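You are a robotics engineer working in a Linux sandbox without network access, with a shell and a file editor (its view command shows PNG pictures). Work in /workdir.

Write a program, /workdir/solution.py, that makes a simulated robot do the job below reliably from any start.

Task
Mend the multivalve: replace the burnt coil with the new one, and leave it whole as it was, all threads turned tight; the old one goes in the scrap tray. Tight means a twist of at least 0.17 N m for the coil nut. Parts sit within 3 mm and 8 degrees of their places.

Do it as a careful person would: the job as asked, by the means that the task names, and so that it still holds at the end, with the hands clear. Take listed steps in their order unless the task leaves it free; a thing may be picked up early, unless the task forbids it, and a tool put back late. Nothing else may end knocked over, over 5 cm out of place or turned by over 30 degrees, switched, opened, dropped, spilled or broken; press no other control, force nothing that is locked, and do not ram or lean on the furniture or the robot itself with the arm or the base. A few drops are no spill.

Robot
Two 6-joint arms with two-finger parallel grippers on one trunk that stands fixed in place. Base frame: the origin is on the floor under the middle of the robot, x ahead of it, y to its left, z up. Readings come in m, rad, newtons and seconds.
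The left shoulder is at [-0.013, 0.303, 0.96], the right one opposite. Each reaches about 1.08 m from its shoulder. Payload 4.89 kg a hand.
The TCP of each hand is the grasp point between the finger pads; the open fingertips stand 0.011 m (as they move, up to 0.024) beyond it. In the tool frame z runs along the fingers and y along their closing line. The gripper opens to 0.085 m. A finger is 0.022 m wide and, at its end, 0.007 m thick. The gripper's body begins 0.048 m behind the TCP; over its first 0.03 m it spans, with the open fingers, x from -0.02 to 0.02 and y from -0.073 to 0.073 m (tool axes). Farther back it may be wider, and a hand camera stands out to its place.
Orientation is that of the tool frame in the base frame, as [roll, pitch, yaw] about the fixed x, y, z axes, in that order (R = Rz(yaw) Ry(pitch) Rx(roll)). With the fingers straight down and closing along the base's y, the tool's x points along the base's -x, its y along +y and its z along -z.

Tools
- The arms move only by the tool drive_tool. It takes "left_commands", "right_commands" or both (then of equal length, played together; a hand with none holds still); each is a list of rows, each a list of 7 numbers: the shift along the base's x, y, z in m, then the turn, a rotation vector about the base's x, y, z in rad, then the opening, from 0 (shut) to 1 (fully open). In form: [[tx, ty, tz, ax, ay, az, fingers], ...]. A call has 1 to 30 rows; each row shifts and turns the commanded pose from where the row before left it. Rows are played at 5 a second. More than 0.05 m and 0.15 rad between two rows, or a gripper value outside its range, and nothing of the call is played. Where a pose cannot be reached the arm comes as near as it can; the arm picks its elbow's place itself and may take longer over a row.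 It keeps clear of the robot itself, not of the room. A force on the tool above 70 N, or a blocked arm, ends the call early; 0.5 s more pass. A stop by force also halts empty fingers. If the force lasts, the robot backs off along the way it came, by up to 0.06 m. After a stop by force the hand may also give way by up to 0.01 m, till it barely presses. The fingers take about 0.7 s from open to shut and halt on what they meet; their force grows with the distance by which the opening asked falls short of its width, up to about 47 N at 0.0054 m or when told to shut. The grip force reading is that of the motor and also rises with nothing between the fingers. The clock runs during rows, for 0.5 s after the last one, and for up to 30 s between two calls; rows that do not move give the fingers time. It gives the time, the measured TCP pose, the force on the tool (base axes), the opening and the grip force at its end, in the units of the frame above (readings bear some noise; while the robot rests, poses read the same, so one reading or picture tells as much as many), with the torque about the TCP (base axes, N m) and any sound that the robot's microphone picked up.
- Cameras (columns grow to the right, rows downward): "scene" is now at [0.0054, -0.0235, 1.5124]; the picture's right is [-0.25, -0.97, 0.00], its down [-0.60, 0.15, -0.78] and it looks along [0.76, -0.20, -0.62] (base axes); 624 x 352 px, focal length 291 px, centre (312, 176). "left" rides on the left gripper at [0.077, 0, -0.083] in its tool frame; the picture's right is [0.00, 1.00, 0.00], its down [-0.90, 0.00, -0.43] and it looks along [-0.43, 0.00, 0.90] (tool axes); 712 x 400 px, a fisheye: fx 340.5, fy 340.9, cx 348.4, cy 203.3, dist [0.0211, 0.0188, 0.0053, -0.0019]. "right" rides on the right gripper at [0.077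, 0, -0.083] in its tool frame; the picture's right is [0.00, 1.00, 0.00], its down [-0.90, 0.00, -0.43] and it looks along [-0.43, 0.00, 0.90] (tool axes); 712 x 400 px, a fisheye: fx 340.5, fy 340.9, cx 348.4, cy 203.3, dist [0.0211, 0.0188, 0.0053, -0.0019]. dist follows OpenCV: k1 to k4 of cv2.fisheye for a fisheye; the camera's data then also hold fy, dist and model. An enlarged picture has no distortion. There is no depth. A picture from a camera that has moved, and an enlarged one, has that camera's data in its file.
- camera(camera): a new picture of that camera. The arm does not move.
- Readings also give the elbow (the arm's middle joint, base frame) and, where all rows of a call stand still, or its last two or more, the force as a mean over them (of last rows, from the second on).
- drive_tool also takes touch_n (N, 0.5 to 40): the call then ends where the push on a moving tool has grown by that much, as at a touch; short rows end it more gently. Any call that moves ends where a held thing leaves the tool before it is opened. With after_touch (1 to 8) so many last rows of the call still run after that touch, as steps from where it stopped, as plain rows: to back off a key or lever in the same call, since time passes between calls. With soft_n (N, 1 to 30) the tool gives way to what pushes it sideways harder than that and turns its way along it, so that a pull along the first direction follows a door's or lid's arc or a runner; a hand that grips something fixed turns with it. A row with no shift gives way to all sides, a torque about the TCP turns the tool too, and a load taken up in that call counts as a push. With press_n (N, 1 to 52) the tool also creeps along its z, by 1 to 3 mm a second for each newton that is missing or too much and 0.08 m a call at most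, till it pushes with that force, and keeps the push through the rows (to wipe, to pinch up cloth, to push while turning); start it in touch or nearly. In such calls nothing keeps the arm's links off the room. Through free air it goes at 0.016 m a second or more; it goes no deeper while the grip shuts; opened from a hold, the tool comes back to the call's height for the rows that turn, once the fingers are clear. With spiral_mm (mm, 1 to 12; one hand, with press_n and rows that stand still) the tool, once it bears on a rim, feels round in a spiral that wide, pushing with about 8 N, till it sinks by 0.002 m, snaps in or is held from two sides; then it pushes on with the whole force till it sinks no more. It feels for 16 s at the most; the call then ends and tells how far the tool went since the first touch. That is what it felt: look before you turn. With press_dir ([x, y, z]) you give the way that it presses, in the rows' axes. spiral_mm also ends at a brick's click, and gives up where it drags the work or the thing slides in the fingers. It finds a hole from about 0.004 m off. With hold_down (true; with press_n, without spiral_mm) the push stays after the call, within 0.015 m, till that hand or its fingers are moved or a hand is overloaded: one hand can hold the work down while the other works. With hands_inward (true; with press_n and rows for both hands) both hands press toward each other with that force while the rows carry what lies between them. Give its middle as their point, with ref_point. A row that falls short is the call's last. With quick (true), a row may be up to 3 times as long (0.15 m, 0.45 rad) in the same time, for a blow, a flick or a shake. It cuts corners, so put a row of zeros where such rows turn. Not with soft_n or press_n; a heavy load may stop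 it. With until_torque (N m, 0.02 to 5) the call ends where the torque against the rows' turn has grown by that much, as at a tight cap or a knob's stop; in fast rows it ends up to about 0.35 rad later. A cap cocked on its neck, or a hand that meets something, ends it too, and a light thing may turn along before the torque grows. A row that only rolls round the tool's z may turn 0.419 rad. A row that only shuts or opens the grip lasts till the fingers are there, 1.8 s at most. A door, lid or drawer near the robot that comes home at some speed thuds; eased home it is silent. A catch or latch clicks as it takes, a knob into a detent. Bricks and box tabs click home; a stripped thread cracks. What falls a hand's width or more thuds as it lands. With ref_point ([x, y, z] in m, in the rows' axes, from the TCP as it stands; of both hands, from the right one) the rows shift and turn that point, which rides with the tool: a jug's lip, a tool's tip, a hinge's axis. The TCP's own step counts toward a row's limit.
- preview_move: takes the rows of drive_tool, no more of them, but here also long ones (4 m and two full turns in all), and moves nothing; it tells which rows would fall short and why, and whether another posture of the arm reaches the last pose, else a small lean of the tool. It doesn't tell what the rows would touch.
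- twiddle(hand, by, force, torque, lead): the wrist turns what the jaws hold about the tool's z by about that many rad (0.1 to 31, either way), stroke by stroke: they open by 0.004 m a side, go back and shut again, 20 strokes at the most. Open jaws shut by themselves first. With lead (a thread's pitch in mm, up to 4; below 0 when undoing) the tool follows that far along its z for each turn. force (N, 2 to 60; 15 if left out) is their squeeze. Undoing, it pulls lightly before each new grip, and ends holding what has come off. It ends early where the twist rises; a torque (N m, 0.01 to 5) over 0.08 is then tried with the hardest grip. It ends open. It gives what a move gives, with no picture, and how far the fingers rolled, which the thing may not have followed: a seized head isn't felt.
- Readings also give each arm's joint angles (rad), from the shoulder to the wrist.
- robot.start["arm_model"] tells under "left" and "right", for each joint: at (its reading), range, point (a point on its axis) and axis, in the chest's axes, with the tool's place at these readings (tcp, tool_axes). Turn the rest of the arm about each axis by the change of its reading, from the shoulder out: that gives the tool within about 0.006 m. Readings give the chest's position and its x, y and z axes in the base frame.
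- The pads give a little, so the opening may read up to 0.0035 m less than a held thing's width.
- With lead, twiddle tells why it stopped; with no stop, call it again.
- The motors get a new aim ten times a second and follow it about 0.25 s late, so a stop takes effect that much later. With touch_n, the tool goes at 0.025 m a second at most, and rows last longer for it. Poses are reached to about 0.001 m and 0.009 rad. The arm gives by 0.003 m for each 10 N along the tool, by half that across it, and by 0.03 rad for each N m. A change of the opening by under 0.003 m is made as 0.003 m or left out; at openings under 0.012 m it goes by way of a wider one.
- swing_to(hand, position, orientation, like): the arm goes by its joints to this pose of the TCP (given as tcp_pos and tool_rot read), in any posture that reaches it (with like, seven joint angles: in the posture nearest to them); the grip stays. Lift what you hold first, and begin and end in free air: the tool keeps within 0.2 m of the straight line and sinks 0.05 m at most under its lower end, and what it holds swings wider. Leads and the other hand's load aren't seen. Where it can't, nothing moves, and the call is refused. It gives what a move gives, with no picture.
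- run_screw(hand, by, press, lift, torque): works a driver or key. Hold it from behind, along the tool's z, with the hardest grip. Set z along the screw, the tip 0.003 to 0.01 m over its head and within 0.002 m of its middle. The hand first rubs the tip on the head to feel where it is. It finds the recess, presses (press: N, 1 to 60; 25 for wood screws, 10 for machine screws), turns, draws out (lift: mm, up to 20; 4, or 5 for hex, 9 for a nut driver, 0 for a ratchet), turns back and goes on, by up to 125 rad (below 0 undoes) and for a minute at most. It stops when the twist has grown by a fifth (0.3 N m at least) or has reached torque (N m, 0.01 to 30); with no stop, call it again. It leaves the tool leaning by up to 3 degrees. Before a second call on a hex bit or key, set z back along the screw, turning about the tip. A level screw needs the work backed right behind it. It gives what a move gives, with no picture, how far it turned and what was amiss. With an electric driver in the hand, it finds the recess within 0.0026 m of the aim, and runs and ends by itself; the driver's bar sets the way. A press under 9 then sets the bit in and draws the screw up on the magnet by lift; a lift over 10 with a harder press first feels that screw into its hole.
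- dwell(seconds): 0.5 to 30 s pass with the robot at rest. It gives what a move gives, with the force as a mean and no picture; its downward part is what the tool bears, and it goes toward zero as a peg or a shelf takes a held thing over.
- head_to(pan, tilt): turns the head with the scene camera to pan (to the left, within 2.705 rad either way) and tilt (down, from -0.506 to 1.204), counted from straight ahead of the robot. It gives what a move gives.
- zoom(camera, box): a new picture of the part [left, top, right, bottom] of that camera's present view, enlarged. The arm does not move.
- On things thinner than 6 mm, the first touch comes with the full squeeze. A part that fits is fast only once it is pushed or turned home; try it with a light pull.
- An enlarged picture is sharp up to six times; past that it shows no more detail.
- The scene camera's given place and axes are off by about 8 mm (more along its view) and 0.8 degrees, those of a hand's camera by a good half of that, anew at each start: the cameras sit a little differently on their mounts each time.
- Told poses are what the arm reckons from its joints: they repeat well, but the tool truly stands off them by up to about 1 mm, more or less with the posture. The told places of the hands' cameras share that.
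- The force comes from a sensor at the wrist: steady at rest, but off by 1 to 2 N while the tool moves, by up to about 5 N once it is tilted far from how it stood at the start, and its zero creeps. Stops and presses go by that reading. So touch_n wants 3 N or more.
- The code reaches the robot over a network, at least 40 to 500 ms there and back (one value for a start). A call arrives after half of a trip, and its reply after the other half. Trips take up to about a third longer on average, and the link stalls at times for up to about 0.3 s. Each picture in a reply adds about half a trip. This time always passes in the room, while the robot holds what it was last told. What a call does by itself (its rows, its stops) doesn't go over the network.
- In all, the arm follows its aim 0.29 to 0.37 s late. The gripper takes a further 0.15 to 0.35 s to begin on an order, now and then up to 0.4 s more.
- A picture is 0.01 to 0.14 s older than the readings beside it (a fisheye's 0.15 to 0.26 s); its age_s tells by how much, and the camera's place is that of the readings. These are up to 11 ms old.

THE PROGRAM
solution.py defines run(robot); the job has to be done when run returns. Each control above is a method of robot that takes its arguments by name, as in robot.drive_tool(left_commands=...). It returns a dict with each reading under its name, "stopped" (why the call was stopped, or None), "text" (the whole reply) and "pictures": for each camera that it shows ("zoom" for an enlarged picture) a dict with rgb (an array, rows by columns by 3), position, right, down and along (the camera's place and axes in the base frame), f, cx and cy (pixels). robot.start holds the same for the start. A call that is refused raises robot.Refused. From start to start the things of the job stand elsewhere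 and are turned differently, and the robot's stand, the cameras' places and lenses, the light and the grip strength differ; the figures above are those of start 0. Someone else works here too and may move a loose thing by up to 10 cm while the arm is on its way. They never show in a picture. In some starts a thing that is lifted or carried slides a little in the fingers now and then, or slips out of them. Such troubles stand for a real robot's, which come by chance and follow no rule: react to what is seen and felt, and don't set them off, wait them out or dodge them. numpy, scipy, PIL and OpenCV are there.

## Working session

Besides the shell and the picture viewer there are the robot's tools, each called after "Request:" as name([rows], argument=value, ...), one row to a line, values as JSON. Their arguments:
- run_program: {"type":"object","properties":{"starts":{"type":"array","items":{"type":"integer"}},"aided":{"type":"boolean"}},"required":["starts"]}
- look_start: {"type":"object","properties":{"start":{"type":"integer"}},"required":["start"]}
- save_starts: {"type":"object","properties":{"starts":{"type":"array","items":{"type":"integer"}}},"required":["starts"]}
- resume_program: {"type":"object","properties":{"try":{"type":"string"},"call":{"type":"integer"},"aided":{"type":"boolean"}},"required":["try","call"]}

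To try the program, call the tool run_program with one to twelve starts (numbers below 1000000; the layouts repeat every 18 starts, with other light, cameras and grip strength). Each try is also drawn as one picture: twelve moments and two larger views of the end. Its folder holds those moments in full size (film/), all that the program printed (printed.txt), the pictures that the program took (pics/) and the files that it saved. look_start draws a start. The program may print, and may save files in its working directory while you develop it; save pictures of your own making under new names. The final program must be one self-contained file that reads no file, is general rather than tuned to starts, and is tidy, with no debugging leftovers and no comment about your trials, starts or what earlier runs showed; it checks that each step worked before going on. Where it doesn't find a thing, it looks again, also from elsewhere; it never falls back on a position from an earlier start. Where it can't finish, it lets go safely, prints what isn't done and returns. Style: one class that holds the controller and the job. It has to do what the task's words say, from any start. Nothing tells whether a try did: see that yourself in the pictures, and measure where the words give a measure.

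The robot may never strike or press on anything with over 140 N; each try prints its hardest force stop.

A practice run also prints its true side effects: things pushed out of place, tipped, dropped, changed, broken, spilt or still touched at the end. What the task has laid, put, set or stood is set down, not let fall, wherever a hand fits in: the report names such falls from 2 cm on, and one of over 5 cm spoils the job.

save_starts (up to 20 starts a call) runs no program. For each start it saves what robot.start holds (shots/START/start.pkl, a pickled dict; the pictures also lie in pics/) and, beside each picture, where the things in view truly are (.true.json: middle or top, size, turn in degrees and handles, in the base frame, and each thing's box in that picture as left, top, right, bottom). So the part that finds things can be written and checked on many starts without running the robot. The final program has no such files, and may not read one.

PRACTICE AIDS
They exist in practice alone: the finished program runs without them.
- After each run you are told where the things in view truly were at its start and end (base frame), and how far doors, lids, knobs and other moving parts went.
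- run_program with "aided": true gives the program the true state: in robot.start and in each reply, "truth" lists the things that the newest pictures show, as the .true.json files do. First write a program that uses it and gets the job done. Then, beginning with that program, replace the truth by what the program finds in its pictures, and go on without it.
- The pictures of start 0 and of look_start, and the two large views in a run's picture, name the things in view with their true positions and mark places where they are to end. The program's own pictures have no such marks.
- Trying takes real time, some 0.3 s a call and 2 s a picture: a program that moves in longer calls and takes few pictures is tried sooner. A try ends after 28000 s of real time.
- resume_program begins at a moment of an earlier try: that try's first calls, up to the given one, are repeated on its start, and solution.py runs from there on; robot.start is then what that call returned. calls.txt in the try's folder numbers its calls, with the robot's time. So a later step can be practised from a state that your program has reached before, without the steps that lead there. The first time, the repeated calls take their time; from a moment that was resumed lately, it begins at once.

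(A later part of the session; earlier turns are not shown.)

```bash
cd /workdir && sed -n 420,850p solution.py
```

```text
                 ('take the collar off', lambda: self.park(COLLAR)),
                 ('note which way the burnt coil faces', self.note_label),
                 ('put the burnt coil in the scrap tray', self.scrap),
                 ('fit the new coil', lambda: self.fit(COIL)),
                 ('turn the new coil the same way', self.match_label),
                 ('fit the collar', lambda: self.fit(COLLAR)),
                 ('start the nut on its thread', lambda: self.fit(NUT)),
                 ('tighten the nut', self.tighten),
                 ('press the lid on', lambda: self.fit(LID)),
                 ('see that the burnt coil is still in the tray', self.check_scrap)]
        try:
            while steps:
                self.attempt(*steps[0])
                steps.pop(0)
            print('The multivalve is mended.')
        except (RuntimeError, self.robot.Refused) as error:
            print(f'Stopped: {error}. Not done:', '; '.join(name for name, _ in steps))
        for step in (('put down what is held', self.put_down), ('take the hand away', self.withdraw)):
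            try:
                self.attempt(*step)
            except (RuntimeError, self.robot.Refused) as error:
                print(f'Not done: {step[0]} ({error})')

    @staticmethod
    def attempt(name, step):
        for _ in range(8):
            try:
                return step()
            except Retry as trouble:
                print(f'Trying again to {name}: {trouble}')
        raise RuntimeError(f'could not {name}')

    def survey(self):
        """Finds the valve, calibrates the hand camera on its knob and maps the desk round it."""
        self.mount = np.zeros(6)
        knob = self.find_valve().middle
        heading = self.heading(knob)
        pictures, sightings = [], []
        for ahead, left, up, turn in ((-.16, .08, .17, -.15), (-.13, -.1, .17, .35),
                                      (0, 0, .05, -1.7), (0, 0, .05, 1.7), (0, 0, .05, 0)):
            position = knob + ahead * level(heading) + left * level(heading + np.pi / 2) + up * UP
            self.move(self.within_reach(position, heading + turn), heading + turn)
            seen = self.sight(LID, Pose(0, knob, UP), depth=.02, tilt=0, least=.3)
            if seen:
                sightings.append((seen.middle, self.eye()['position'], self.axes))
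            elif up < .1:
                self.withdraw()
                raise Retry('the knob went out of sight')
            pictures.append(self.picture())
        knob = self.calibrate(sightings)
        self.open_to(.0425)
        self.go(knob + .05 * UP, heading)
        touched = self.move(knob - .02 * UP, pace=.0015, touch_n=4)
        lid_top = self.tcp[2] - .022
        self.move(self.tcp + self.HOVER * UP)
        if not touched or abs(lid_top + LID.height / 2 - knob[2]) > .03:
            raise Retry('the fingers did not meet the lid')
        knob = self.calibrate(sightings, lid_top + LID.height / 2)
        self.valve = self.post = knob * FLAT + (lid_top - LID_TOP) * UP
        self.places = {LID: Pose(1, knob, UP)}
        self.map_desk([self.corrected(cam) for cam in pictures])

    def find_valve(self):
        """Tries the scene camera's candidates with the nearer hand; returns the knob's pose."""
        for pan in (None, 0, .7, -.7):
            cam = self.robot.start['pictures']['scene']
            if pan is not None:
                self.stow('left')
                self.stow('right')
                self.robot.head_to(pan=pan, tilt=.7)
                cam = self.robot.camera(camera='scene')['pictures']['scene']
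            for place in valve_places(cam, *WORKSPACE)[:4]:
                distances = {side: apart(place, self.shoulder(side)) for side in ('left', 'right')}
                hand, idle = sorted(distances, key=distances.get)
                if not .35 < distances[hand] < 1:
                    continue
                self.stow(idle)
                self.hand = hand
                heading = self.heading(place)
                self.open_to(.085)
                self.go(self.within_reach(place - .12 * level(heading) + .32 * UP, heading), heading)
                for closer in valve_places(self.picture(), place, .2)[:1]:
                    guess = Pose(0, closer + (LID.seat + LID.hang) * UP, UP)
                    knob = self.sight(LID, guess, span=.04, depth=.04, tilt=0)
                    if knob:
                        return knob
        raise RuntimeError('the valve is nowhere to be seen')

    def calibrate(self, sightings, height=None):
        """Finds the camera's mount that makes all sightings of the knob agree; returns its place."""
        def misses(x):
            turn = Rotation.from_rotvec(x[3:6]).as_matrix()
            return np.array([eye + axes @ (x[:3] + turn @ axes.T @ (seen - eye)) - x[6:]
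                             for seen, eye, axes in sightings])

        def residuals(x):
            along = np.sum(misses(x) * unit(rays), 1, keepdims=True)
            return np.r_[(misses(x) - along * unit(rays)).ravel() / .0002,
                         along[:, 0] / (.0002 + .03 * np.sum(rays**2, 1)),
                         lens @ x[:3] / (.003, .003, .007), x[3:6] / .007,
                         0 if height is None else (x[8] - height) / .0001]

        rays = np.array([seen - eye for seen, eye, _ in sightings])
        lens = np.array([self.eye()[key] for key in LENS_AXES]) @ self.axes
        x = least_squares(residuals, np.r_[np.zeros(6), sightings[-1][0]], x_scale=.001).x
        if np.max(np.linalg.norm(misses(x), axis=1) / np.linalg.norm(rays, axis=1)) > .02:
            raise Retry('the views of the knob disagree')
        self.mount = x[:6]
        return x[6:]

    def map_desk(self, pictures):
        """Maps what stands round the valve and finds the scrap tray and the new coil there."""
        self.grid = plane(self.valve, .6, CELL)
        self.heights = np.min([height_bounds(cam, self.grid) for cam in pictures], 0)
        if inside(self.heights == 0).max() < .03:
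            raise Retry('no bare desk is in sight')
        self.off_desk = before_desk(self.grid, self.heights == 0)
        self.heights[self.off_desk] = 0
        self.heights[(apart(self.grid, self.valve) < .11) & (self.heights > 0)] = .012
        self.tray = fit_tray(pictures, self.valve + TRAY_RIM * UP, .36)
        if self.tray.score < .22:
            self.find_tray(.36)
        area = plane(self.valve + COIL.hang * UP, .45, .002)
        coils = [pose for cam in pictures for pose in rough_poses(cam, COIL, area, [0], [UP], True)]
        self.places[COIL] = max(coils + [Pose(.3, self.valve, UP)], key=lambda pose: pose.score)
        if self.places[COIL].score < .38:
            self.search(COIL)
        coil = self.places[COIL].middle
        self.heights = np.minimum(self.heights, height_bounds(next(self.lookouts(coil)), self.grid))
        self.heights[(apart(self.grid, coil) < .035) & (self.heights < .12)] = 0

    def find_post(self):
        """Finds the nut in the open housing, then measures its place from right above."""
        for _ in range(2):
            self.travel(self.home(NUT).middle + (self.HOVER + .02) * UP, self.heading(self.post))
            nut = self.sight(NUT, self.home(NUT)) or self.search(NUT, self.home(NUT).middle)
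            self.post = nut.middle * FLAT + self.valve * UP
        self.places.update({part: self.home(part) for part in (NUT, COLLAR, BURNT)})

    def park(self, part):
        """Stands the part upright on free desk, by several grasps if it has to be turned over."""
        for _ in range(5):
            self.pick(part)
            if self.set_down(*self.free_spots()).axis[2] > .95:
                return
        raise Retry('it does not stand upright')

    def scrap(self):
        self.pick(BURNT)
        self.find_tray(.16)
        self.set_down((self.tray.middle - (TRAY_RIM - TRAY_FLOOR) * UP)[None], np.zeros(1))
        if not self.in_tray(BURNT):
            raise Retry('it is not inside the tray')

    def check_scrap(self):
        if self.held or not self.in_tray(BURNT):
            self.scrap()

    def in_tray(self, part):
        self.find_tray(.16)
        middle = (self.sight(part, self.places[part], depth=.01) or self.search(part)).middle
        return self.past_rim(middle) < -.008 and middle[2] < self.tray.middle[2]

    def fit(self, part):
        """Puts the part back on the valve and checks that it sits there."""
        self.pick(part)
        if not self.holds_upright():
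            self.park(part)
            self.pick(part)
        home = self.home(part).middle
        heading = self.heading(self.post)
        unturned = np.clip(wrap(-self.spins[part] - heading), -self.SWING, self.SWING)
        wound = {NUT: self.SWING, COIL: 0}.get(part, unturned)
        self.carry(home + (.128 - part.seat) * UP, heading + wound)
        if not self.holds_upright():
            raise Retry('it has tilted in the fingers')
        drop = self.carried().middle[2] - home[2] - (.007 if part == NUT else 0)
        short = self.lower(drop, 5, slow=drop)
        if short > .004:
            before = self.tcp[2]
            self.drive(np.zeros((3, 6)), press_n=8, spiral_mm=3)
            short = self.lower(short - before + self.tcp[2], 8, slow=drop)
        if abs(short) > .004:
            self.move(self.tcp + (drop - short) * UP, pace=.005)
            raise Retry('it did not go home')
        if part == NUT:
            self.move(self.tcp - .0015 * UP)
            self.turn(-2 * self.SWING, .13, PITCH, ref_point=list((self.post - self.tcp) * FLAT))
        if part == LID:
            self.press_home()
        seen = self.release()
        if apart(seen.middle, home) > .002 or seen.axis[2] < np.cos(.1):
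            raise Retry('it sits askew')
        if seen.middle[2] - home[2] > {NUT: .008, LID: .001}.get(part, .002):
            raise Retry('it sits too high')

    def note_label(self):
        self.label = self.look_round(BURNT)

    def match_label(self):
        """Turns the new coil on the post until its label faces the way the burnt one's did."""
        if self.held or not self.on_valve(COIL):
            self.fit(COIL)
        for _ in range(3):
            angle, likeness = turn_between(self.label, self.look_round(COIL))
            if likeness < .3:
                break
            if abs(angle) < .08:
                return
            self.grasp(COIL, self.heading(self.post) - angle / 2, 0.)
            self.turn(angle, .13, ref_point=list((self.post - self.tcp) * FLAT))
            self.release()
        print('The label of the new coil may not face the way the old one did.')

    def press_home(self):
        for force in (15, 27, 39, 50):
            self.drive(np.zeros((8, 6)), press_n=force)
            if any(sound in self.readings['text'] for sound in ('snap', 'click')):
                break
        self.drive(np.zeros((5, 6)), press_n=2)

    def unscrew(self):
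        """Undoes the nut stroke by stroke until a light pull lifts it; ends holding it."""
        for _ in range(14):
            self.regrip_nut(-self.SWING)
            self.turn(2 * self.SWING, .3, PITCH)
            nut = self.carried()
            if not self.move(self.tcp + .005 * UP, pace=.001, touch_n=4):
                return
            self.let_go(nut)
        raise RuntimeError('the nut does not come off')

    def tighten(self):
        """Runs the nut down with a light grip, then turns it to the torque with a firm one."""
        self.approach(NUT)
        for _ in range(14):
            self.regrip_nut(self.SWING, firm=False)
            tight = self.turn(.5 - 2 * self.SWING, .2, PITCH, until_torque=.13) and self.torque_up()
            self.let_go(self.carried())
            if tight:
                break
        else:
            raise RuntimeError('the nut does not get tight')
        self.approach(NUT)
        if self.places[NUT].middle[2] - self.home(NUT).middle[2] > .002:
            self.fit(NUT)
            raise Retry('the nut had jammed above its seat')

    def torque_up(self):
        """Turns the held nut on in small steps, as far as its next flats if the pads ride over its
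        corners. Tells whether two readings of the twist found it tight."""
        self.open_to(0)
        twists = [0]
        for _ in range(20):
            self.drive([[0, 0, 0, 0, 0, -.04]] + 4 * [np.zeros(6)])
            twists = sorted(twists + [self.reading('moment')[2]])
            if twists[-2] > TWIST_AIM:
                break
        return twists[-2] > TWIST_LEAST

    def regrip_nut(self, wound, firm=True):
        """Winds the open hand round the nut on its post and grips it."""
        yaw = self.heading(self.post) + wound
        self.turn(yaw - self.attitude[0], .4)
        nut = self.sight(NUT, self.places[NUT], span=.004, tilt=0) or self.places[NUT]
        self.places[NUT] = nut._replace(middle=self.post * FLAT + nut.middle * UP)
        self.grasp(NUT, yaw, 0., 0 if firm else 2 * NUT.radius - .004)

    def put_down(self):
        if self.held:
            self.set_down(*self.free_spots())

    def withdraw(self):
        """Takes the hand up and away, first lowering whatever it still holds onto what is below."""
        if self.held:
            self.lower(self.tcp[2] - self.valve[2], 4)
            self.let_go(self.carried())
        self.move(self.tcp + .03 * UP, pace=.008)
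        clear = self.tcp * FLAT + max(self.tcp[2], self.shoulder(self.hand)[2] + .12) * UP
        self.move(self.within_reach(clear, *self.attitude))

    # ---- Taking and putting ----

    def home(self, part):
        axis = self.valve if part == LID else self.post
        return Pose(1, axis + (part.seat + part.hang) * UP, UP)

    def on_valve(self, part):
        pose, home = self.places[part], self.home(part)
        return apart(pose.middle, home.middle) < .005 and pose.middle[2] > home.middle[2] - .005

    def walled_in(self, part):
        """Whether the part is in the tray and has to be taken by what stands above the rim."""
        return part.height > TRAY_RIM and self.past_rim(self.places[part].middle) < 0

    def pick(self, part):
        """Takes the part from wherever it is, unless it is in the hand already."""
        if self.held:
            return self.check_load()
        yaw, lean = self.approach(part)
        fitted = self.on_valve(part)
        if fitted and part == NUT:
            self.unscrew()
        else:
            self.grasp(part, yaw, lean)
        self.move(self.tcp + .025 * UP, pace=.0025 if fitted else .005)
        middle = self.carried().middle
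        underside = middle[2] - part.hang - self.valve[2]
        if apart(middle, self.post) < part.foot and underside < .13:
            self.move(self.tcp + (.13 - underside) * UP, pace=.008)

    def approach(self, part):
        """Brings the open hand over the part and sees that it is there; returns yaw and lean."""
        for _ in range(5):
            expected = self.places[part]
            yaw, lean = self.plan_grasp(part)
            hover = self.grasp_point(part, yaw, lean) + self.HOVER * UP
            self.travel(hover, yaw, lean)
            self.open_to(2 * part.radius + .016)
            seen = self.places[part] = self.sight(part, expected, tilt=.04) or self.search(part)
            shift = np.linalg.norm(seen.middle - expected.middle)
            if shift < .01 and seen.axis @ expected.axis > .995:
                if np.linalg.norm(self.tcp - hover) > .01:
                    self.travel(hover, yaw, lean)
                return yaw, lean
        raise Retry(f'no steady view of the {part.name}')

    def plan_grasp(self, part):
        """The yaw and lean that are in reach, keep clear of things and let the part be stood up."""
        _, middle, axis = self.places[part]
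        heading = self.heading(middle)
        if self.on_valve(part) and (abs(axis[2]) > .9 or part == NUT):
            return heading, 0.
        turn = np.arctan2(axis[1], axis[0]) - heading
        if self.walled_in(part):
            return heading + wrap(turn + (abs(axis[2]) < .3) * np.pi / 2, np.pi), 0.
        if apart(axis, 0) < .15:
            turns, axis = wrap(np.arange(32) * np.pi / 16), np.sign(axis[2]) * UP
        else:
            step = np.pi / 2 if abs(axis[2]) < .3 and part != LID else np.pi
            turns = wrap(turn + np.arange(0, 6, step))
            axis = unit(axis * FLAT) if abs(axis[2]) < .08 else axis
        yaw, lean = (a.ravel() for a in np.meshgrid(heading + turns, np.arange(-10, 7) * np.pi / 32))
        final, quarters = stance(axis @ tool_axes(yaw, lean))
        regrasps = quarters + (quarters + np.abs(final) > .15)
        unturned = wrap(yaw - self.spins.get(part, 0) - self.heading(self.post))
        cost = 2 * np.abs(lean) + .3 * np.abs(yaw - heading) + 2 * (np.abs(unturned) > self.SWING)
        cost += (30 if part == LID else .5) * np.abs(final) + 5 * regrasps * (part != BURNT)
        for bad_yaw, bad_lean in self.failed:
            cost += 20 * np.exp(-(wrap(yaw - bad_yaw, np.pi) / .5)**2 - ((lean - bad_lean) / .4)**2)
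        beside = middle + np.multiply.outer([-.24, -.16, -.08, .08, .16, .24], level(yaw + np.pi / 2))
        cost += .3 * self.off_desk[self.cells(beside)].sum(0)  # where it would tumble off a pad
        tcp = self.grasp_point(part, yaw, lean)
        cost += self.fouling(part, tcp, tool_axes(yaw, lean))
        best = self.best_pose(tcp, yaw, lean, cost, part)
        return yaw[best], lean[best]

    def grasp_point(self, part, yaw, lean):
        """The TCP that gets the part's middle well between the pads, but keeps their corners off
        what it rests on, both now and when it is set down."""
        def overhang(lean, room):
            lean = np.asarray(lean)[..., None]
            corner = up * np.cos(lean) - across * np.sin(lean) + .011 * np.abs(np.sin(lean))
            return np.maximum(corner - np.asarray(room)[..., None], 0)

        _, middle, axis = self.places[part]
        axes, (across, up) = tool_axes(yaw, lean), HOLDS
        final, quarters = stance(axis @ axes)
        cost = .2 * np.abs(across) - up + 10 * overhang(lean, breadth(part, axis[2]) / 2 - .0015)
        best = np.argmin(cost + 2 * overhang(final, breadth(part, 1 - quarters % 2) / 2 + .002), -1)
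        point = middle - across[best, None] * axes[..., 0] - (TIPS - up[best, None]) * axes[..., 2]
        if self.walled_in(part):
            point[2] = max(point[2], self.tray.middle[2] + .002 + TIPS)
        return point

    def grasp(self, part, yaw, lean, opening=0.):
        _, middle, axis = self.places[part]
        point = self.grasp_point(part, yaw, lean)
        width = breadth(part, round(axis @ level(yaw + np.pi / 2)))
        self.failed.append((yaw, lean))
        self.open_to(width + .012)
        self.go(point * FLAT + self.tcp * UP, yaw, lean)
        if not self.move(point, pace=.004, touch_n=5):
            self.go(point, yaw, lean)
        elif self.tcp[2] > point[2] + part.height / 4:
            self.move(point + self.HOVER * UP, pace=.01)
            raise Retry(f'the hand met something above the {part.name}')
        self.open_to(opening)
        self.width = self.reading('grip_width')
        if abs(self.width - width) > .0035:
            self.open_to(max(width, self.width) + .012)
            self.move(point + self.HOVER * UP, pace=.01)
            raise Retry(f'the fingers missed the {part.name}')
        self.failed.clear()
        self.spins[part] = self.spins.get(part, 0) - yaw
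        self.held = part
        self.load = Pose(1, (middle - self.tcp) @ self.axes * (1, 0, 1), axis @ self.axes)

    def carried(self):
        """The held part's pose in the base frame."""
        return Pose(1, self.tcp + self.axes @ self.load.middle, self.axes @ self.load.axis)

    def holds_upright(self):
        return self.load.axis[2] < -np.cos(.13)

    def check_load(self):
        """Sees how the held part lies in the fingers now."""
        seen = self.sight(self.held, self.carried(), span=.012, depth=.012, tilt=.05)
        if seen:
            self.load = Pose(seen.score, (seen.middle - self.tcp) @ self.axes, seen.axis @ self.axes)

    def carry(self, middle, yaw):
        """Brings the held part to this place, set square, allowing for any slide on the way."""
        before, lean = self.load, stance(self.load.axis)[0]
        self.travel(middle + .008 * UP - tool_axes(yaw, lean) @ self.load.middle, yaw, lean)
        self.check_load()
        if abs(self.load.axis @ before.axis) < np.cos(.2):
            raise Retry('it has turned in the fingers')
        lean += wrap(stance(self.load.axis)[0] - lean, np.pi / 2)
        self.go(middle - tool_axes(yaw, lean) @ self.load.middle, yaw, lean)

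    def free_spots(self):
        """Places on bare desk for the held part, each with a cost: the best are roomy, near the
        valve, well back from the desk's edge and easy to take it from again."""
        part = self.held
        bare = (self.obstacles() == 0) & ~self.off_desk & (self.past_rim(self.grid) > 0)
        spots, room, edge = self.grid, inside(bare) - part.foot, inside(~self.off_desk)
        spots, room, edge = spots[::3, ::3], room[::3, ::3], edge[::3, ::3]
        cost = 6 * apart(spots, self.valve) + 2 * apart(spots, self.tcp)
        cost -= 40 * np.minimum(room, .045) + 8 * np.minimum(edge, .15)
        if part != COIL:
```

```bash
cd /workdir && sed -n 850,1252p solution.py
```

```text
        if part != COIL:
            from_coil = apart(spots, self.places[COIL].middle)
            cost += 6 * np.maximum(0, 1 - from_coil / (.12 + 2 * part.foot))
        usable = (room > .008) & (apart(spots, self.valve) < .42)
        usable &= self.arm(spots + .13 * UP, tool_axes(self.heading(spots), 0))[1] > 0
        if not usable.any():
            raise RuntimeError(f'no room on the desk for the {part.name}')
        return spots[usable], cost[usable]

    def set_down(self, spots, cost):
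        """Sets the held part on the best of these spots; returns how it is then seen to lie."""
        part, (lean, quarters) = self.held, stance(self.load.axis)
        turns = np.tile(np.arange(-6, 7) * .4, len(spots))
        middles = np.repeat(spots, 13, 0) + (part.radius if quarters == 1 else part.hang) * UP
        cost, yaw = np.repeat(cost, 13) + .3 * np.abs(turns), self.heading(middles) + turns
        if (quarters or lean) and part != BURNT:
            axis = tool_axes(yaw, lean) @ self.load.axis
            next_yaw = np.arctan2(axis[:, 1], axis[:, 0]) if quarters == 1 else yaw
            next_lean = LEANS[0] if quarters else 0
            next_point = middles - TIPS * tool_axes(next_yaw, next_lean)[..., 2]
            cost += np.minimum(self.pose_cost(next_point, next_yaw, next_lean), 50)
        best = self.best_pose(middles - tool_axes(yaw, lean) @ self.load.middle, yaw, lean, cost)
        self.carry(middles[best] + .035 * UP, yaw[best])
        if abs(self.lower(.035, 4)) > .006:
            self.heights[apart(self.grid, middles[best]) < part.foot] += .02
            self.move(self.tcp + .035 * UP)
            raise Retry('the spot was not free')
        return self.release()

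    def lower(self, drop, force, slow=.006):
        """Goes down to a touch expected after drop; returns how far short of that it came."""
        goal = self.tcp - drop * UP
        if drop <= slow or not self.move(goal + slow * UP, pace=.005, touch_n=force + 1):
            self.move(goal - .007 * UP, pace=.0015, touch_n=force)
        return self.tcp[2] - goal[2]

    def let_go(self, pose):
        part, self.held = self.held, None
        self.places[part] = pose
        self.spins[part] += self.attitude[0]
        self.open_to(self.width + .012)

    def release(self):
        """Lets the part go, rises and returns where it is then seen to be."""
        part = self.held
        self.let_go(self.carried())
        self.move(self.tcp + self.HOVER * UP, pace=.008)
        seen = self.sight(part, self.places[part], span=.012, tilt=.04) or self.search(part)
        self.places[part] = seen
        return seen

    # ---- Seeing ----

    def eye(self):
        """The hand camera's data at the present pose, without a picture."""
        start, cam = self.robot.start, dict(self.robot.start['pictures'][self.hand])
        turn = self.axes @ Rotation.from_euler('xyz', start[self.hand + '_tool_rot']).as_matrix().T
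        cam['position'] = self.tcp + turn @ (cam['position'] - np.array(start[self.hand + '_tcp_pos']))
        return dict(cam, tool=self.axes, **{key: turn @ cam[key] for key in LENS_AXES})

    def corrected(self, cam):
        turn = cam['tool'] @ Rotation.from_rotvec(self.mount[3:]).as_matrix() @ cam['tool'].T
        return dict(cam, position=cam['position'] + cam['tool'] @ self.mount[:3],
                    **{key: turn @ cam[key] for key in LENS_AXES})

    def picture(self):
        cam = dict(self.robot.camera(camera=self.hand)['pictures'][self.hand], tool=self.axes)
        clear = past_fingers(self.corrected(cam), self.tcp, self.axes, self.reading('grip_width'))
        return dict(cam, clear=clear)

    def zoom(self, point, reach):
        """An enlarged picture of what lies within reach of the point."""
        eye = self.corrected(self.eye())
        size = np.array(eye['rgb'].shape[1::-1])
        distance = np.linalg.norm(point - eye['position'])
        half = int(np.clip(eye['f'] * reach / distance, 60, size[1] / 2))
        u, v = (int(x) for x in np.clip(project(eye, point), half, size - half))
        reply = self.robot.zoom(camera=self.hand, box=[u - half, v - half, u + half, v + half])
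        return self.corrected(dict(reply['pictures']['zoom'], tool=self.axes))

    def sight(self, part, guess, span=.025, depth=.005, tilt=.02, axes=None, least=.27):
        """The part's pose from a close look round the guess, or None if it is not there."""
        cam = self.zoom(guess.middle, span + 1.5 * part.radius)
        pose = fit_part(cam, part, guess.middle, span, depth, axes or [guess.axis], tilt)
        return pose if pose.score > least else None

    def look_round(self, part):
        """The lettering all round the coil that sits on the post."""
        middle, heading, views = self.home(part).middle, self.heading(self.post), []
        self.travel(middle + (self.HOVER + .02) * UP, heading)
        for wound in np.radians([-135, -45, 45, 135]):
            self.turn(heading + wound - self.attitude[0], .4)
            cam = self.zoom(middle, 2 * part.radius)
            views.append(lettering(cam, fit_part(cam, part, middle, .004, .003, [UP], 0).middle))
        return sum(views)

    def look_over(self, centre, height, turn):
        """Points the hand down at the centre from this height; leaning or higher if room is short."""
        yaw = self.heading(centre) + turn
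        far, lean = (a.ravel() for a in np.meshgrid(np.linspace(height, .33, 5), (0, -.25, .25, .5)))
        spot = centre * FLAT + self.valve * UP + .01 * level(yaw)
        tcp = self.within_reach(spot - far[:, None] * tool_axes(yaw, lean)[..., 2], yaw, lean)
        best = self.best_pose(tcp, yaw, lean, 10 * far + 2 * np.abs(lean))
        self.travel(tcp[best], yaw, lean[best])

    def lookouts(self, last):
        """Wide pictures from over the place where a thing last was, then from round the valve."""
        stands = [(last, .2, 0), (last, .2, 1.6), (last, .3, -1.6), (self.valve, .3, 0)]
        stands += [(self.valve + .2 * level(self.heading(self.valve) + side), .3, turn)
                   for side, turn in ((1.6, -.8), (3.1, 2.5), (-1.6, .8))]
        for stand in stands:
            self.look_over(*stand)
            yield self.corrected(self.picture())

    def tray_views(self):
        """Wide pictures of the tray; the first from low beside it, if a load could fall on it."""
        if self.held:
            sides = np.arange(24) * np.pi / 12
            spots = self.tray.middle + .095 * level(sides) + (.022 + self.held.hang) * UP
            yaw = self.heading(spots) + wrap(sides + np.pi / 2 - self.heading(spots), np.pi)
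            tcp = spots - tool_axes(yaw, 0) @ self.load.middle
            best = self.best_pose(tcp, yaw, 0., 30 * apart(tcp, self.tcp))
            self.travel(tcp[best], yaw[best])
            yield self.corrected(self.picture())
        yield from self.lookouts(self.tray.middle)

    def find_tray(self, reach):
        for cam in self.tray_views():
            tray = fit_tray([cam], self.tray.middle, reach)
            if tray.score > .29:
                self.tray = tray
                return
        raise RuntimeError('the scrap tray is nowhere to be seen')

    def search(self, part, last=None):
        """Looks for a part that is not where it was, until two views agree on how it lies."""
        last = self.places[part].middle if last is None else last
        for cam in self.lookouts(last):
            turn = np.copysign(1.1, self.heading(self.tcp) - self.attitude[0])
            for first in self.sightings(cam, part, last)[:2]:
                self.look_over(first.middle, first.middle[2] - self.valve[2] + .1, turn)
                second = self.sight(part, first, .012, .012, .08, least=.3)
                if second and self.could_rest(part, second, .008):
                    miss = np.cross(second.middle - first.middle, unit(first.middle - cam['position']))
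                    if np.linalg.norm(miss) < .005 and abs(second.axis @ first.axis) > .96:
                        self.places[part] = second
                        if self.past_rim(second.middle) < .05:
                            self.find_tray(.16)
                        return second
        raise RuntimeError(f'the {part.name} is nowhere to be seen')

    def sightings(self, cam, part, last):
        """Takes close looks at the likely places in a wide picture; returns what may be the part."""
        found = []
        for guess in self.guesses(cam, part, last):
            depth = min(.01 + self.support(part, guess), .03)
            seen = self.sight(part, guess, .012, depth, .12, any_way(), .3)
            if seen and self.could_rest(part, seen, .014):
                found.append(seen)
                if seen.score > .42:
                    break
        return sorted(found, key=lambda pose: -pose.score)

    def guesses(self, cam, part, last):
        """The places worth a close look: lone spots on bare desk, then the best outlines."""
        area = plane(last * FLAT + (self.valve[2] + part.hang) * UP, .4, .002)
        lone = [pose for pose in specks(cam, part, area) if self.support(part, pose) == 0
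                and not self.off_desk[self.cells(pose.middle)]]
        outlines = rough_poses(cam, part, area, (0, -.03, -.06, -.09), any_way()[::2], True)
        guesses, rays = [self.home(part)] if apart(last, self.valve) < .06 else [], []
        for guess in lone[:2] + outlines:
            ray = unit(guess.middle - cam['position'])
            if len(rays) < 7 and all(np.linalg.norm(ray - other) > .03 for other in rays) \
                    and colour_match(cam, part, guess) and self.could_rest(part, guess, .02):
                guesses.append(guess)
                rays.append(ray)
        return guesses

    def support(self, part, pose):
        """The height of the tallest thing that the part could lie on there."""
        return self.obstacles(part)[apart(self.grid, pose.middle) < part.foot].max(initial=0)

    def could_rest(self, part, pose, tolerance):
        """Whether the part would lie on something in this pose, and not in another part's place."""
        bottom = pose.middle[2] - self.valve[2] - breadth(part, pose.axis[2]) / 2
        highest = self.support(part, pose) + part.hang - part.height / 2
        taken = any(np.linalg.norm(pose.middle - there.middle) < .006
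                    for other, there in self.places.items() if other != part)
        return bool(-tolerance < bottom < highest + tolerance and not taken)

    # ---- Keeping clear ----

    def cells(self, points):
        """The desk map's indices under the points."""
        indices = np.rint((points - self.grid[0, 0])[..., :2] / CELL).astype(int)
        return tuple(np.moveaxis(np.clip(indices, 0, len(self.grid) - 1), -1, 0))

    def past_rim(self, points):
        """How far the points lie outside the tray, as seen from above."""
        sides = np.stack([self.tray.axis, np.cross(UP, self.tray.axis)], 1)
        return np.max(np.abs((points - self.tray.middle) @ sides) - TRAY_HALF, -1)

    def pillars(self, ignored):
        """The valve and the parts that are not in the hand, as upright cylinders: top and radius."""
        away = unit(self.valve - self.post)
        aside = np.cross(UP, away)
        pillars = [(self.valve + x * away + y * aside + z * UP, r) for x, y, z, r in VALVE]
        pillars += [(pose.middle + breadth(part, pose.axis[2]) / 2 * UP, part.foot)
                    for part, pose in self.places.items() if part not in (ignored, self.held)]
        return pillars + [(self.post + POST_TOP * UP, .007)]

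    def obstacles(self, ignored=None):
        """The desk map with the valve, the tray and the parts put in where they are now."""
        heights = np.where(self.past_rim(self.grid) < 0, 0, self.heights)
        heights[np.abs(self.past_rim(self.grid)) < .003] = TRAY_RIM
        for top, radius in self.pillars(ignored):
            under = apart(self.grid, top) < radius
            heights[under] = np.maximum(heights[under], top[2] - self.valve[2])
        return heights

    def fouling(self, part, tcp, axes):
        """For each grasp of the part, how badly the open fingers would meet its neighbours."""
        pads = np.array([(x, side * (part.radius + y), z) for x in (-.011, 0, .011) for side in (-1, 1)
                         for y in (.005, .013) for z in (TIPS, .01, -.01)])
        points = tcp[:, None] + pads @ axes.transpose(0, 2, 1)
        heights = points[..., 2]
        gaps = [np.maximum(apart(points, top) - r, heights - top[2]) for top, r in self.pillars(part)]
        gaps.append(np.maximum(np.abs(self.past_rim(points)) - .006, heights - self.tray.middle[2]))
        return 15 * np.clip(1 - np.min(gaps, (0, 2)) / .002, 0, 5)

    def clearances(self, ignored=None):
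        """Level distances to the nearest thing, for each cm of height."""
        heights = self.obstacles(ignored)
        bulky = inside(heights >= TALL) > .012
        heights[inside(~bulky) < .012 + self.berth] = TALL
        solids = [heights > max(z - .008, 0) for z in np.arange(30) * .01]
        return np.array([inside(~solid) - inside(solid) for solid in solids])

    def shoulder(self, hand):
        start = self.robot.start
        return np.add(start['chest position'], start['arm_model'][hand]['point'][0])

    def heading(self, point):
        """The heading of the arm's plane when its wrist is over the point."""
        offset = point - self.shoulder(self.hand)
        aside = np.arcsin(WRIST_ASIDE / np.maximum(apart(offset, 0), WRIST_ASIDE))
        return np.arctan2(offset[..., 1], offset[..., 0]) + (aside if self.hand == 'left' else -aside)

    def arm(self, tcp, axes):
        """Points along the wrist and the forearm's end, and the reach to spare, for tool poses."""
        wrist = tcp - WRIST_BEHIND * axes[..., 2]
        left = level(self.heading(wrist) + np.pi / 2)
        back = unit(np.cross(left, axes[..., 2]))
        bend = wrist + WRIST_LINK * back
        forearm = bend + WRIST_ASIDE * (left if self.hand == 'left' else -left)
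        inward = self.shoulder(self.hand) - forearm
        wound_up = np.sum(back * axes[..., 0], -1) < np.cos(2.8)
        points = [bend, (bend + forearm) / 2, forearm, forearm + .1 * unit(inward)]
        return np.stack(points, -2), ARM_LENGTH - np.linalg.norm(inward, axis=-1) - wound_up

    def within_reach(self, positions, yaw, lean=0.):
        """The positions, drawn toward the shoulder as far as the arm needs."""
        inward = .002 * unit((self.shoulder(self.hand) - positions) * FLAT)
        nearer = positions + np.multiply.outer(np.arange(200), inward)
        spare = self.arm(nearer, tool_axes(yaw, lean))[1]
        return positions + np.argmax(spare > 0, 0)[..., None] * inward

    def crowding(self, layers, tcp, yaw, lean):
        """For each tool pose, how badly the arm and its load come within 2 cm of things."""
        axes = tool_axes(yaw, lean)
        centres = [tcp[:, None] + HAND[:, :3] @ axes.transpose(0, 2, 1), self.arm(tcp, axes)[0]]
        radii = [HAND[:, 3], (.055, .06, .078, .07)]
        if self.held:
            disc = level(np.arange(12) * np.pi / 6) * np.resize([1, 1, .3], (12, 1))
            underside = (self.held.foot - .012) * disc + (.009 - self.held.hang) * UP
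            centres.append((tcp + axes @ self.load.middle)[:, None] + underside)
            radii.append(np.full(12, .012))
        centres, radii = np.hstack(centres), np.hstack(radii)
        heights = centres[..., 2] - self.valve[2]
        layer = np.clip(np.rint((heights - .8 * radii) / .01).astype(int), 0, len(layers) - 1)
        gaps = layers[(layer, *self.cells(centres))]
        gaps = np.where(radii > .015, np.minimum(gaps, heights), gaps) - radii
        return np.sum(np.clip(1 - gaps / .02, 0, 3)**2 * np.where(radii > .015, 4, 1), 1)

    def pose_cost(self, tcp, yaw, lean, ignored=None):
        """What speaks against each tool pose, and against leaving it upward."""
        layers, axes = self.clearances(ignored), tool_axes(yaw, lean)
        return sum(self.crowding(layers, point, yaw, lean) + 500 * (self.arm(point, axes)[1] < 0)
                   for point in (tcp, tcp + self.HOVER * UP))

    def best_pose(self, tcp, yaw, lean, cost, ignored=None):
        cost = cost + self.pose_cost(tcp, yaw, lean, ignored)
        if cost.min() > 900:
            raise RuntimeError('the place is out of reach')
        return cost.argmin()

    # ---- Moving ----

    def reading(self, name):
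        return np.array(self.readings[f'{self.hand}_{name}'])

    @property
    def tcp(self):
        return self.reading('tcp_pos')

    @property
    def axes(self):
        return Rotation.from_euler('xyz', self.reading('tool_rot')).as_matrix()

    @property
    def attitude(self):
        """The tool's yaw, counted the way the wrist is wound, and its lean."""
        _, y, z = self.axes.T
        heading = self.heading(self.tcp - WRIST_BEHIND * z)
        yaw = heading + wrap(np.arctan2(-y[0], y[1]) - heading)
        return yaw, np.arctan2(z @ level(yaw), -z[2])

    def drive(self, rows, **options):
        """Plays the rows; tells whether a touch or torque that was asked for ended them."""
        stopped = None
        for first in range(0, len(rows), 30):
            commands = [[*map(float, row), self.opening] for row in rows[first:first + 30]]
            self.readings = self.robot.drive_tool(**{self.hand + '_commands': commands}, **options)
            stopped = self.readings['stopped']
            if stopped:
                break
        if stopped and self.held:
            self.readings = self.robot.dwell(seconds=.5)
        if self.held and self.reading('grip_width') < self.width - .005:
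            part = self.held
            self.let_go(self.carried())
            self.search(part)
            raise Retry(f'the {part.name} slipped out of the fingers')
        if stopped and not options.keys() & {'touch_n', 'until_torque', 'press_n'}:
            raise Retry(stopped)
        return bool(stopped)

    def open_to(self, width):
        if abs(width / .085 - self.opening) > .03:
            self.opening = min(float(width / .085), 1.)
            self.drive(np.zeros((2, 6)))

    def move(self, position, yaw=None, lean=0., pace=.025, **options):
        """A straight move at about pace per row; without yaw the orientation stays."""
        shift, start = position - self.tcp, np.array(self.attitude)
        change = np.zeros(2) if yaw is None else (yaw, lean) - start
        done = np.linspace(0, 1, int(np.linalg.norm(shift) / pace + np.linalg.norm(change) / .09) + 2)
        if not options:
            done = np.r_[done**2 * (3 - 2 * done), 1]
        points, attitudes = self.tcp + done[:, None] * shift, (start + done[:, None] * change).T
        if np.linalg.norm(change) > .1:
            points[1:] = self.within_reach(points, *attitudes)[1:]
        frames = tool_axes(*attitudes)
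        if yaw is not None:
            frames[0] = self.axes
        turns = Rotation.from_matrix(frames[1:] @ frames[:-1].transpose(0, 2, 1)).as_rotvec()
        return self.drive(np.hstack([np.diff(points, axis=0), turns]), **options)

    def go(self, position, yaw, lean=0.):
        """A straight move through free air that makes sure of its end."""
        for _ in range(2):
            turn = np.linalg.norm(self.axes - tool_axes(yaw, lean))
            if np.linalg.norm(position - self.tcp) > .0006 or turn > .015:
                self.move(position, yaw, lean)
        if np.linalg.norm(position - self.tcp) > .004:
            raise Retry('the arm fell short of a pose')

    def turn(self, angle, pace, pitch=0., **options):
        """Turns the tool about the vertical, following a right-hand thread of this pitch."""
        pace = pace if apart(self.axes[:, 2], 0) < .015 else min(pace, .13)
        count = int(abs(angle) / pace) + 1
        row = np.array([0, 0, pitch / (2 * np.pi), 0, 0, 1]) * angle / count
        return self.drive([row] * count + [np.zeros(6)], **options)

    def travel(self, position, yaw, lean=0.):
        """Goes up, across and down to the pose, as low as the things on the way allow."""
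        layers, lowest = self.clearances(), max(self.tcp[2], position[2])
        line = np.linspace(self.tcp * FLAT, position * FLAT, 24)
        attitudes = np.linspace(self.attitude, (yaw, lean), 24).T
        length = apart(position, self.tcp) + np.ptp(attitudes, axis=1) @ (.1, .2)
        routes = [self.within_reach(line + height * UP, *attitudes)
                  for height in np.arange(lowest, max(lowest, self.valve[2] + .34) + .01, .015)]
        costs = [length * self.crowding(layers, r, *attitudes).mean() + .02 * r[0, 2] for r in routes]
        route = routes[np.argmin(costs)]
        if np.linalg.norm(route[0] - self.tcp) > .005:
            self.move(route[0])
        self.move(route[-1], yaw, lean)
        if self.tcp[2] > position[2] + .005:
            if self.move(position, pace=.005, touch_n=8) or self.tcp[2] > position[2] + .005:
                self.failed.append((yaw, lean))
                self.berth += .015
                self.move(route[-1])
                raise Retry('the arm met something on its way down')
        self.go(position, yaw, lean)

    def stow(self, hand):
        """Takes an arm up and back, out of the other's way."""
        self.hand = hand
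        self.move(self.shoulder(hand) + (.32, 0, .24), 0)


def run(robot):
    Mender(robot).run()
```

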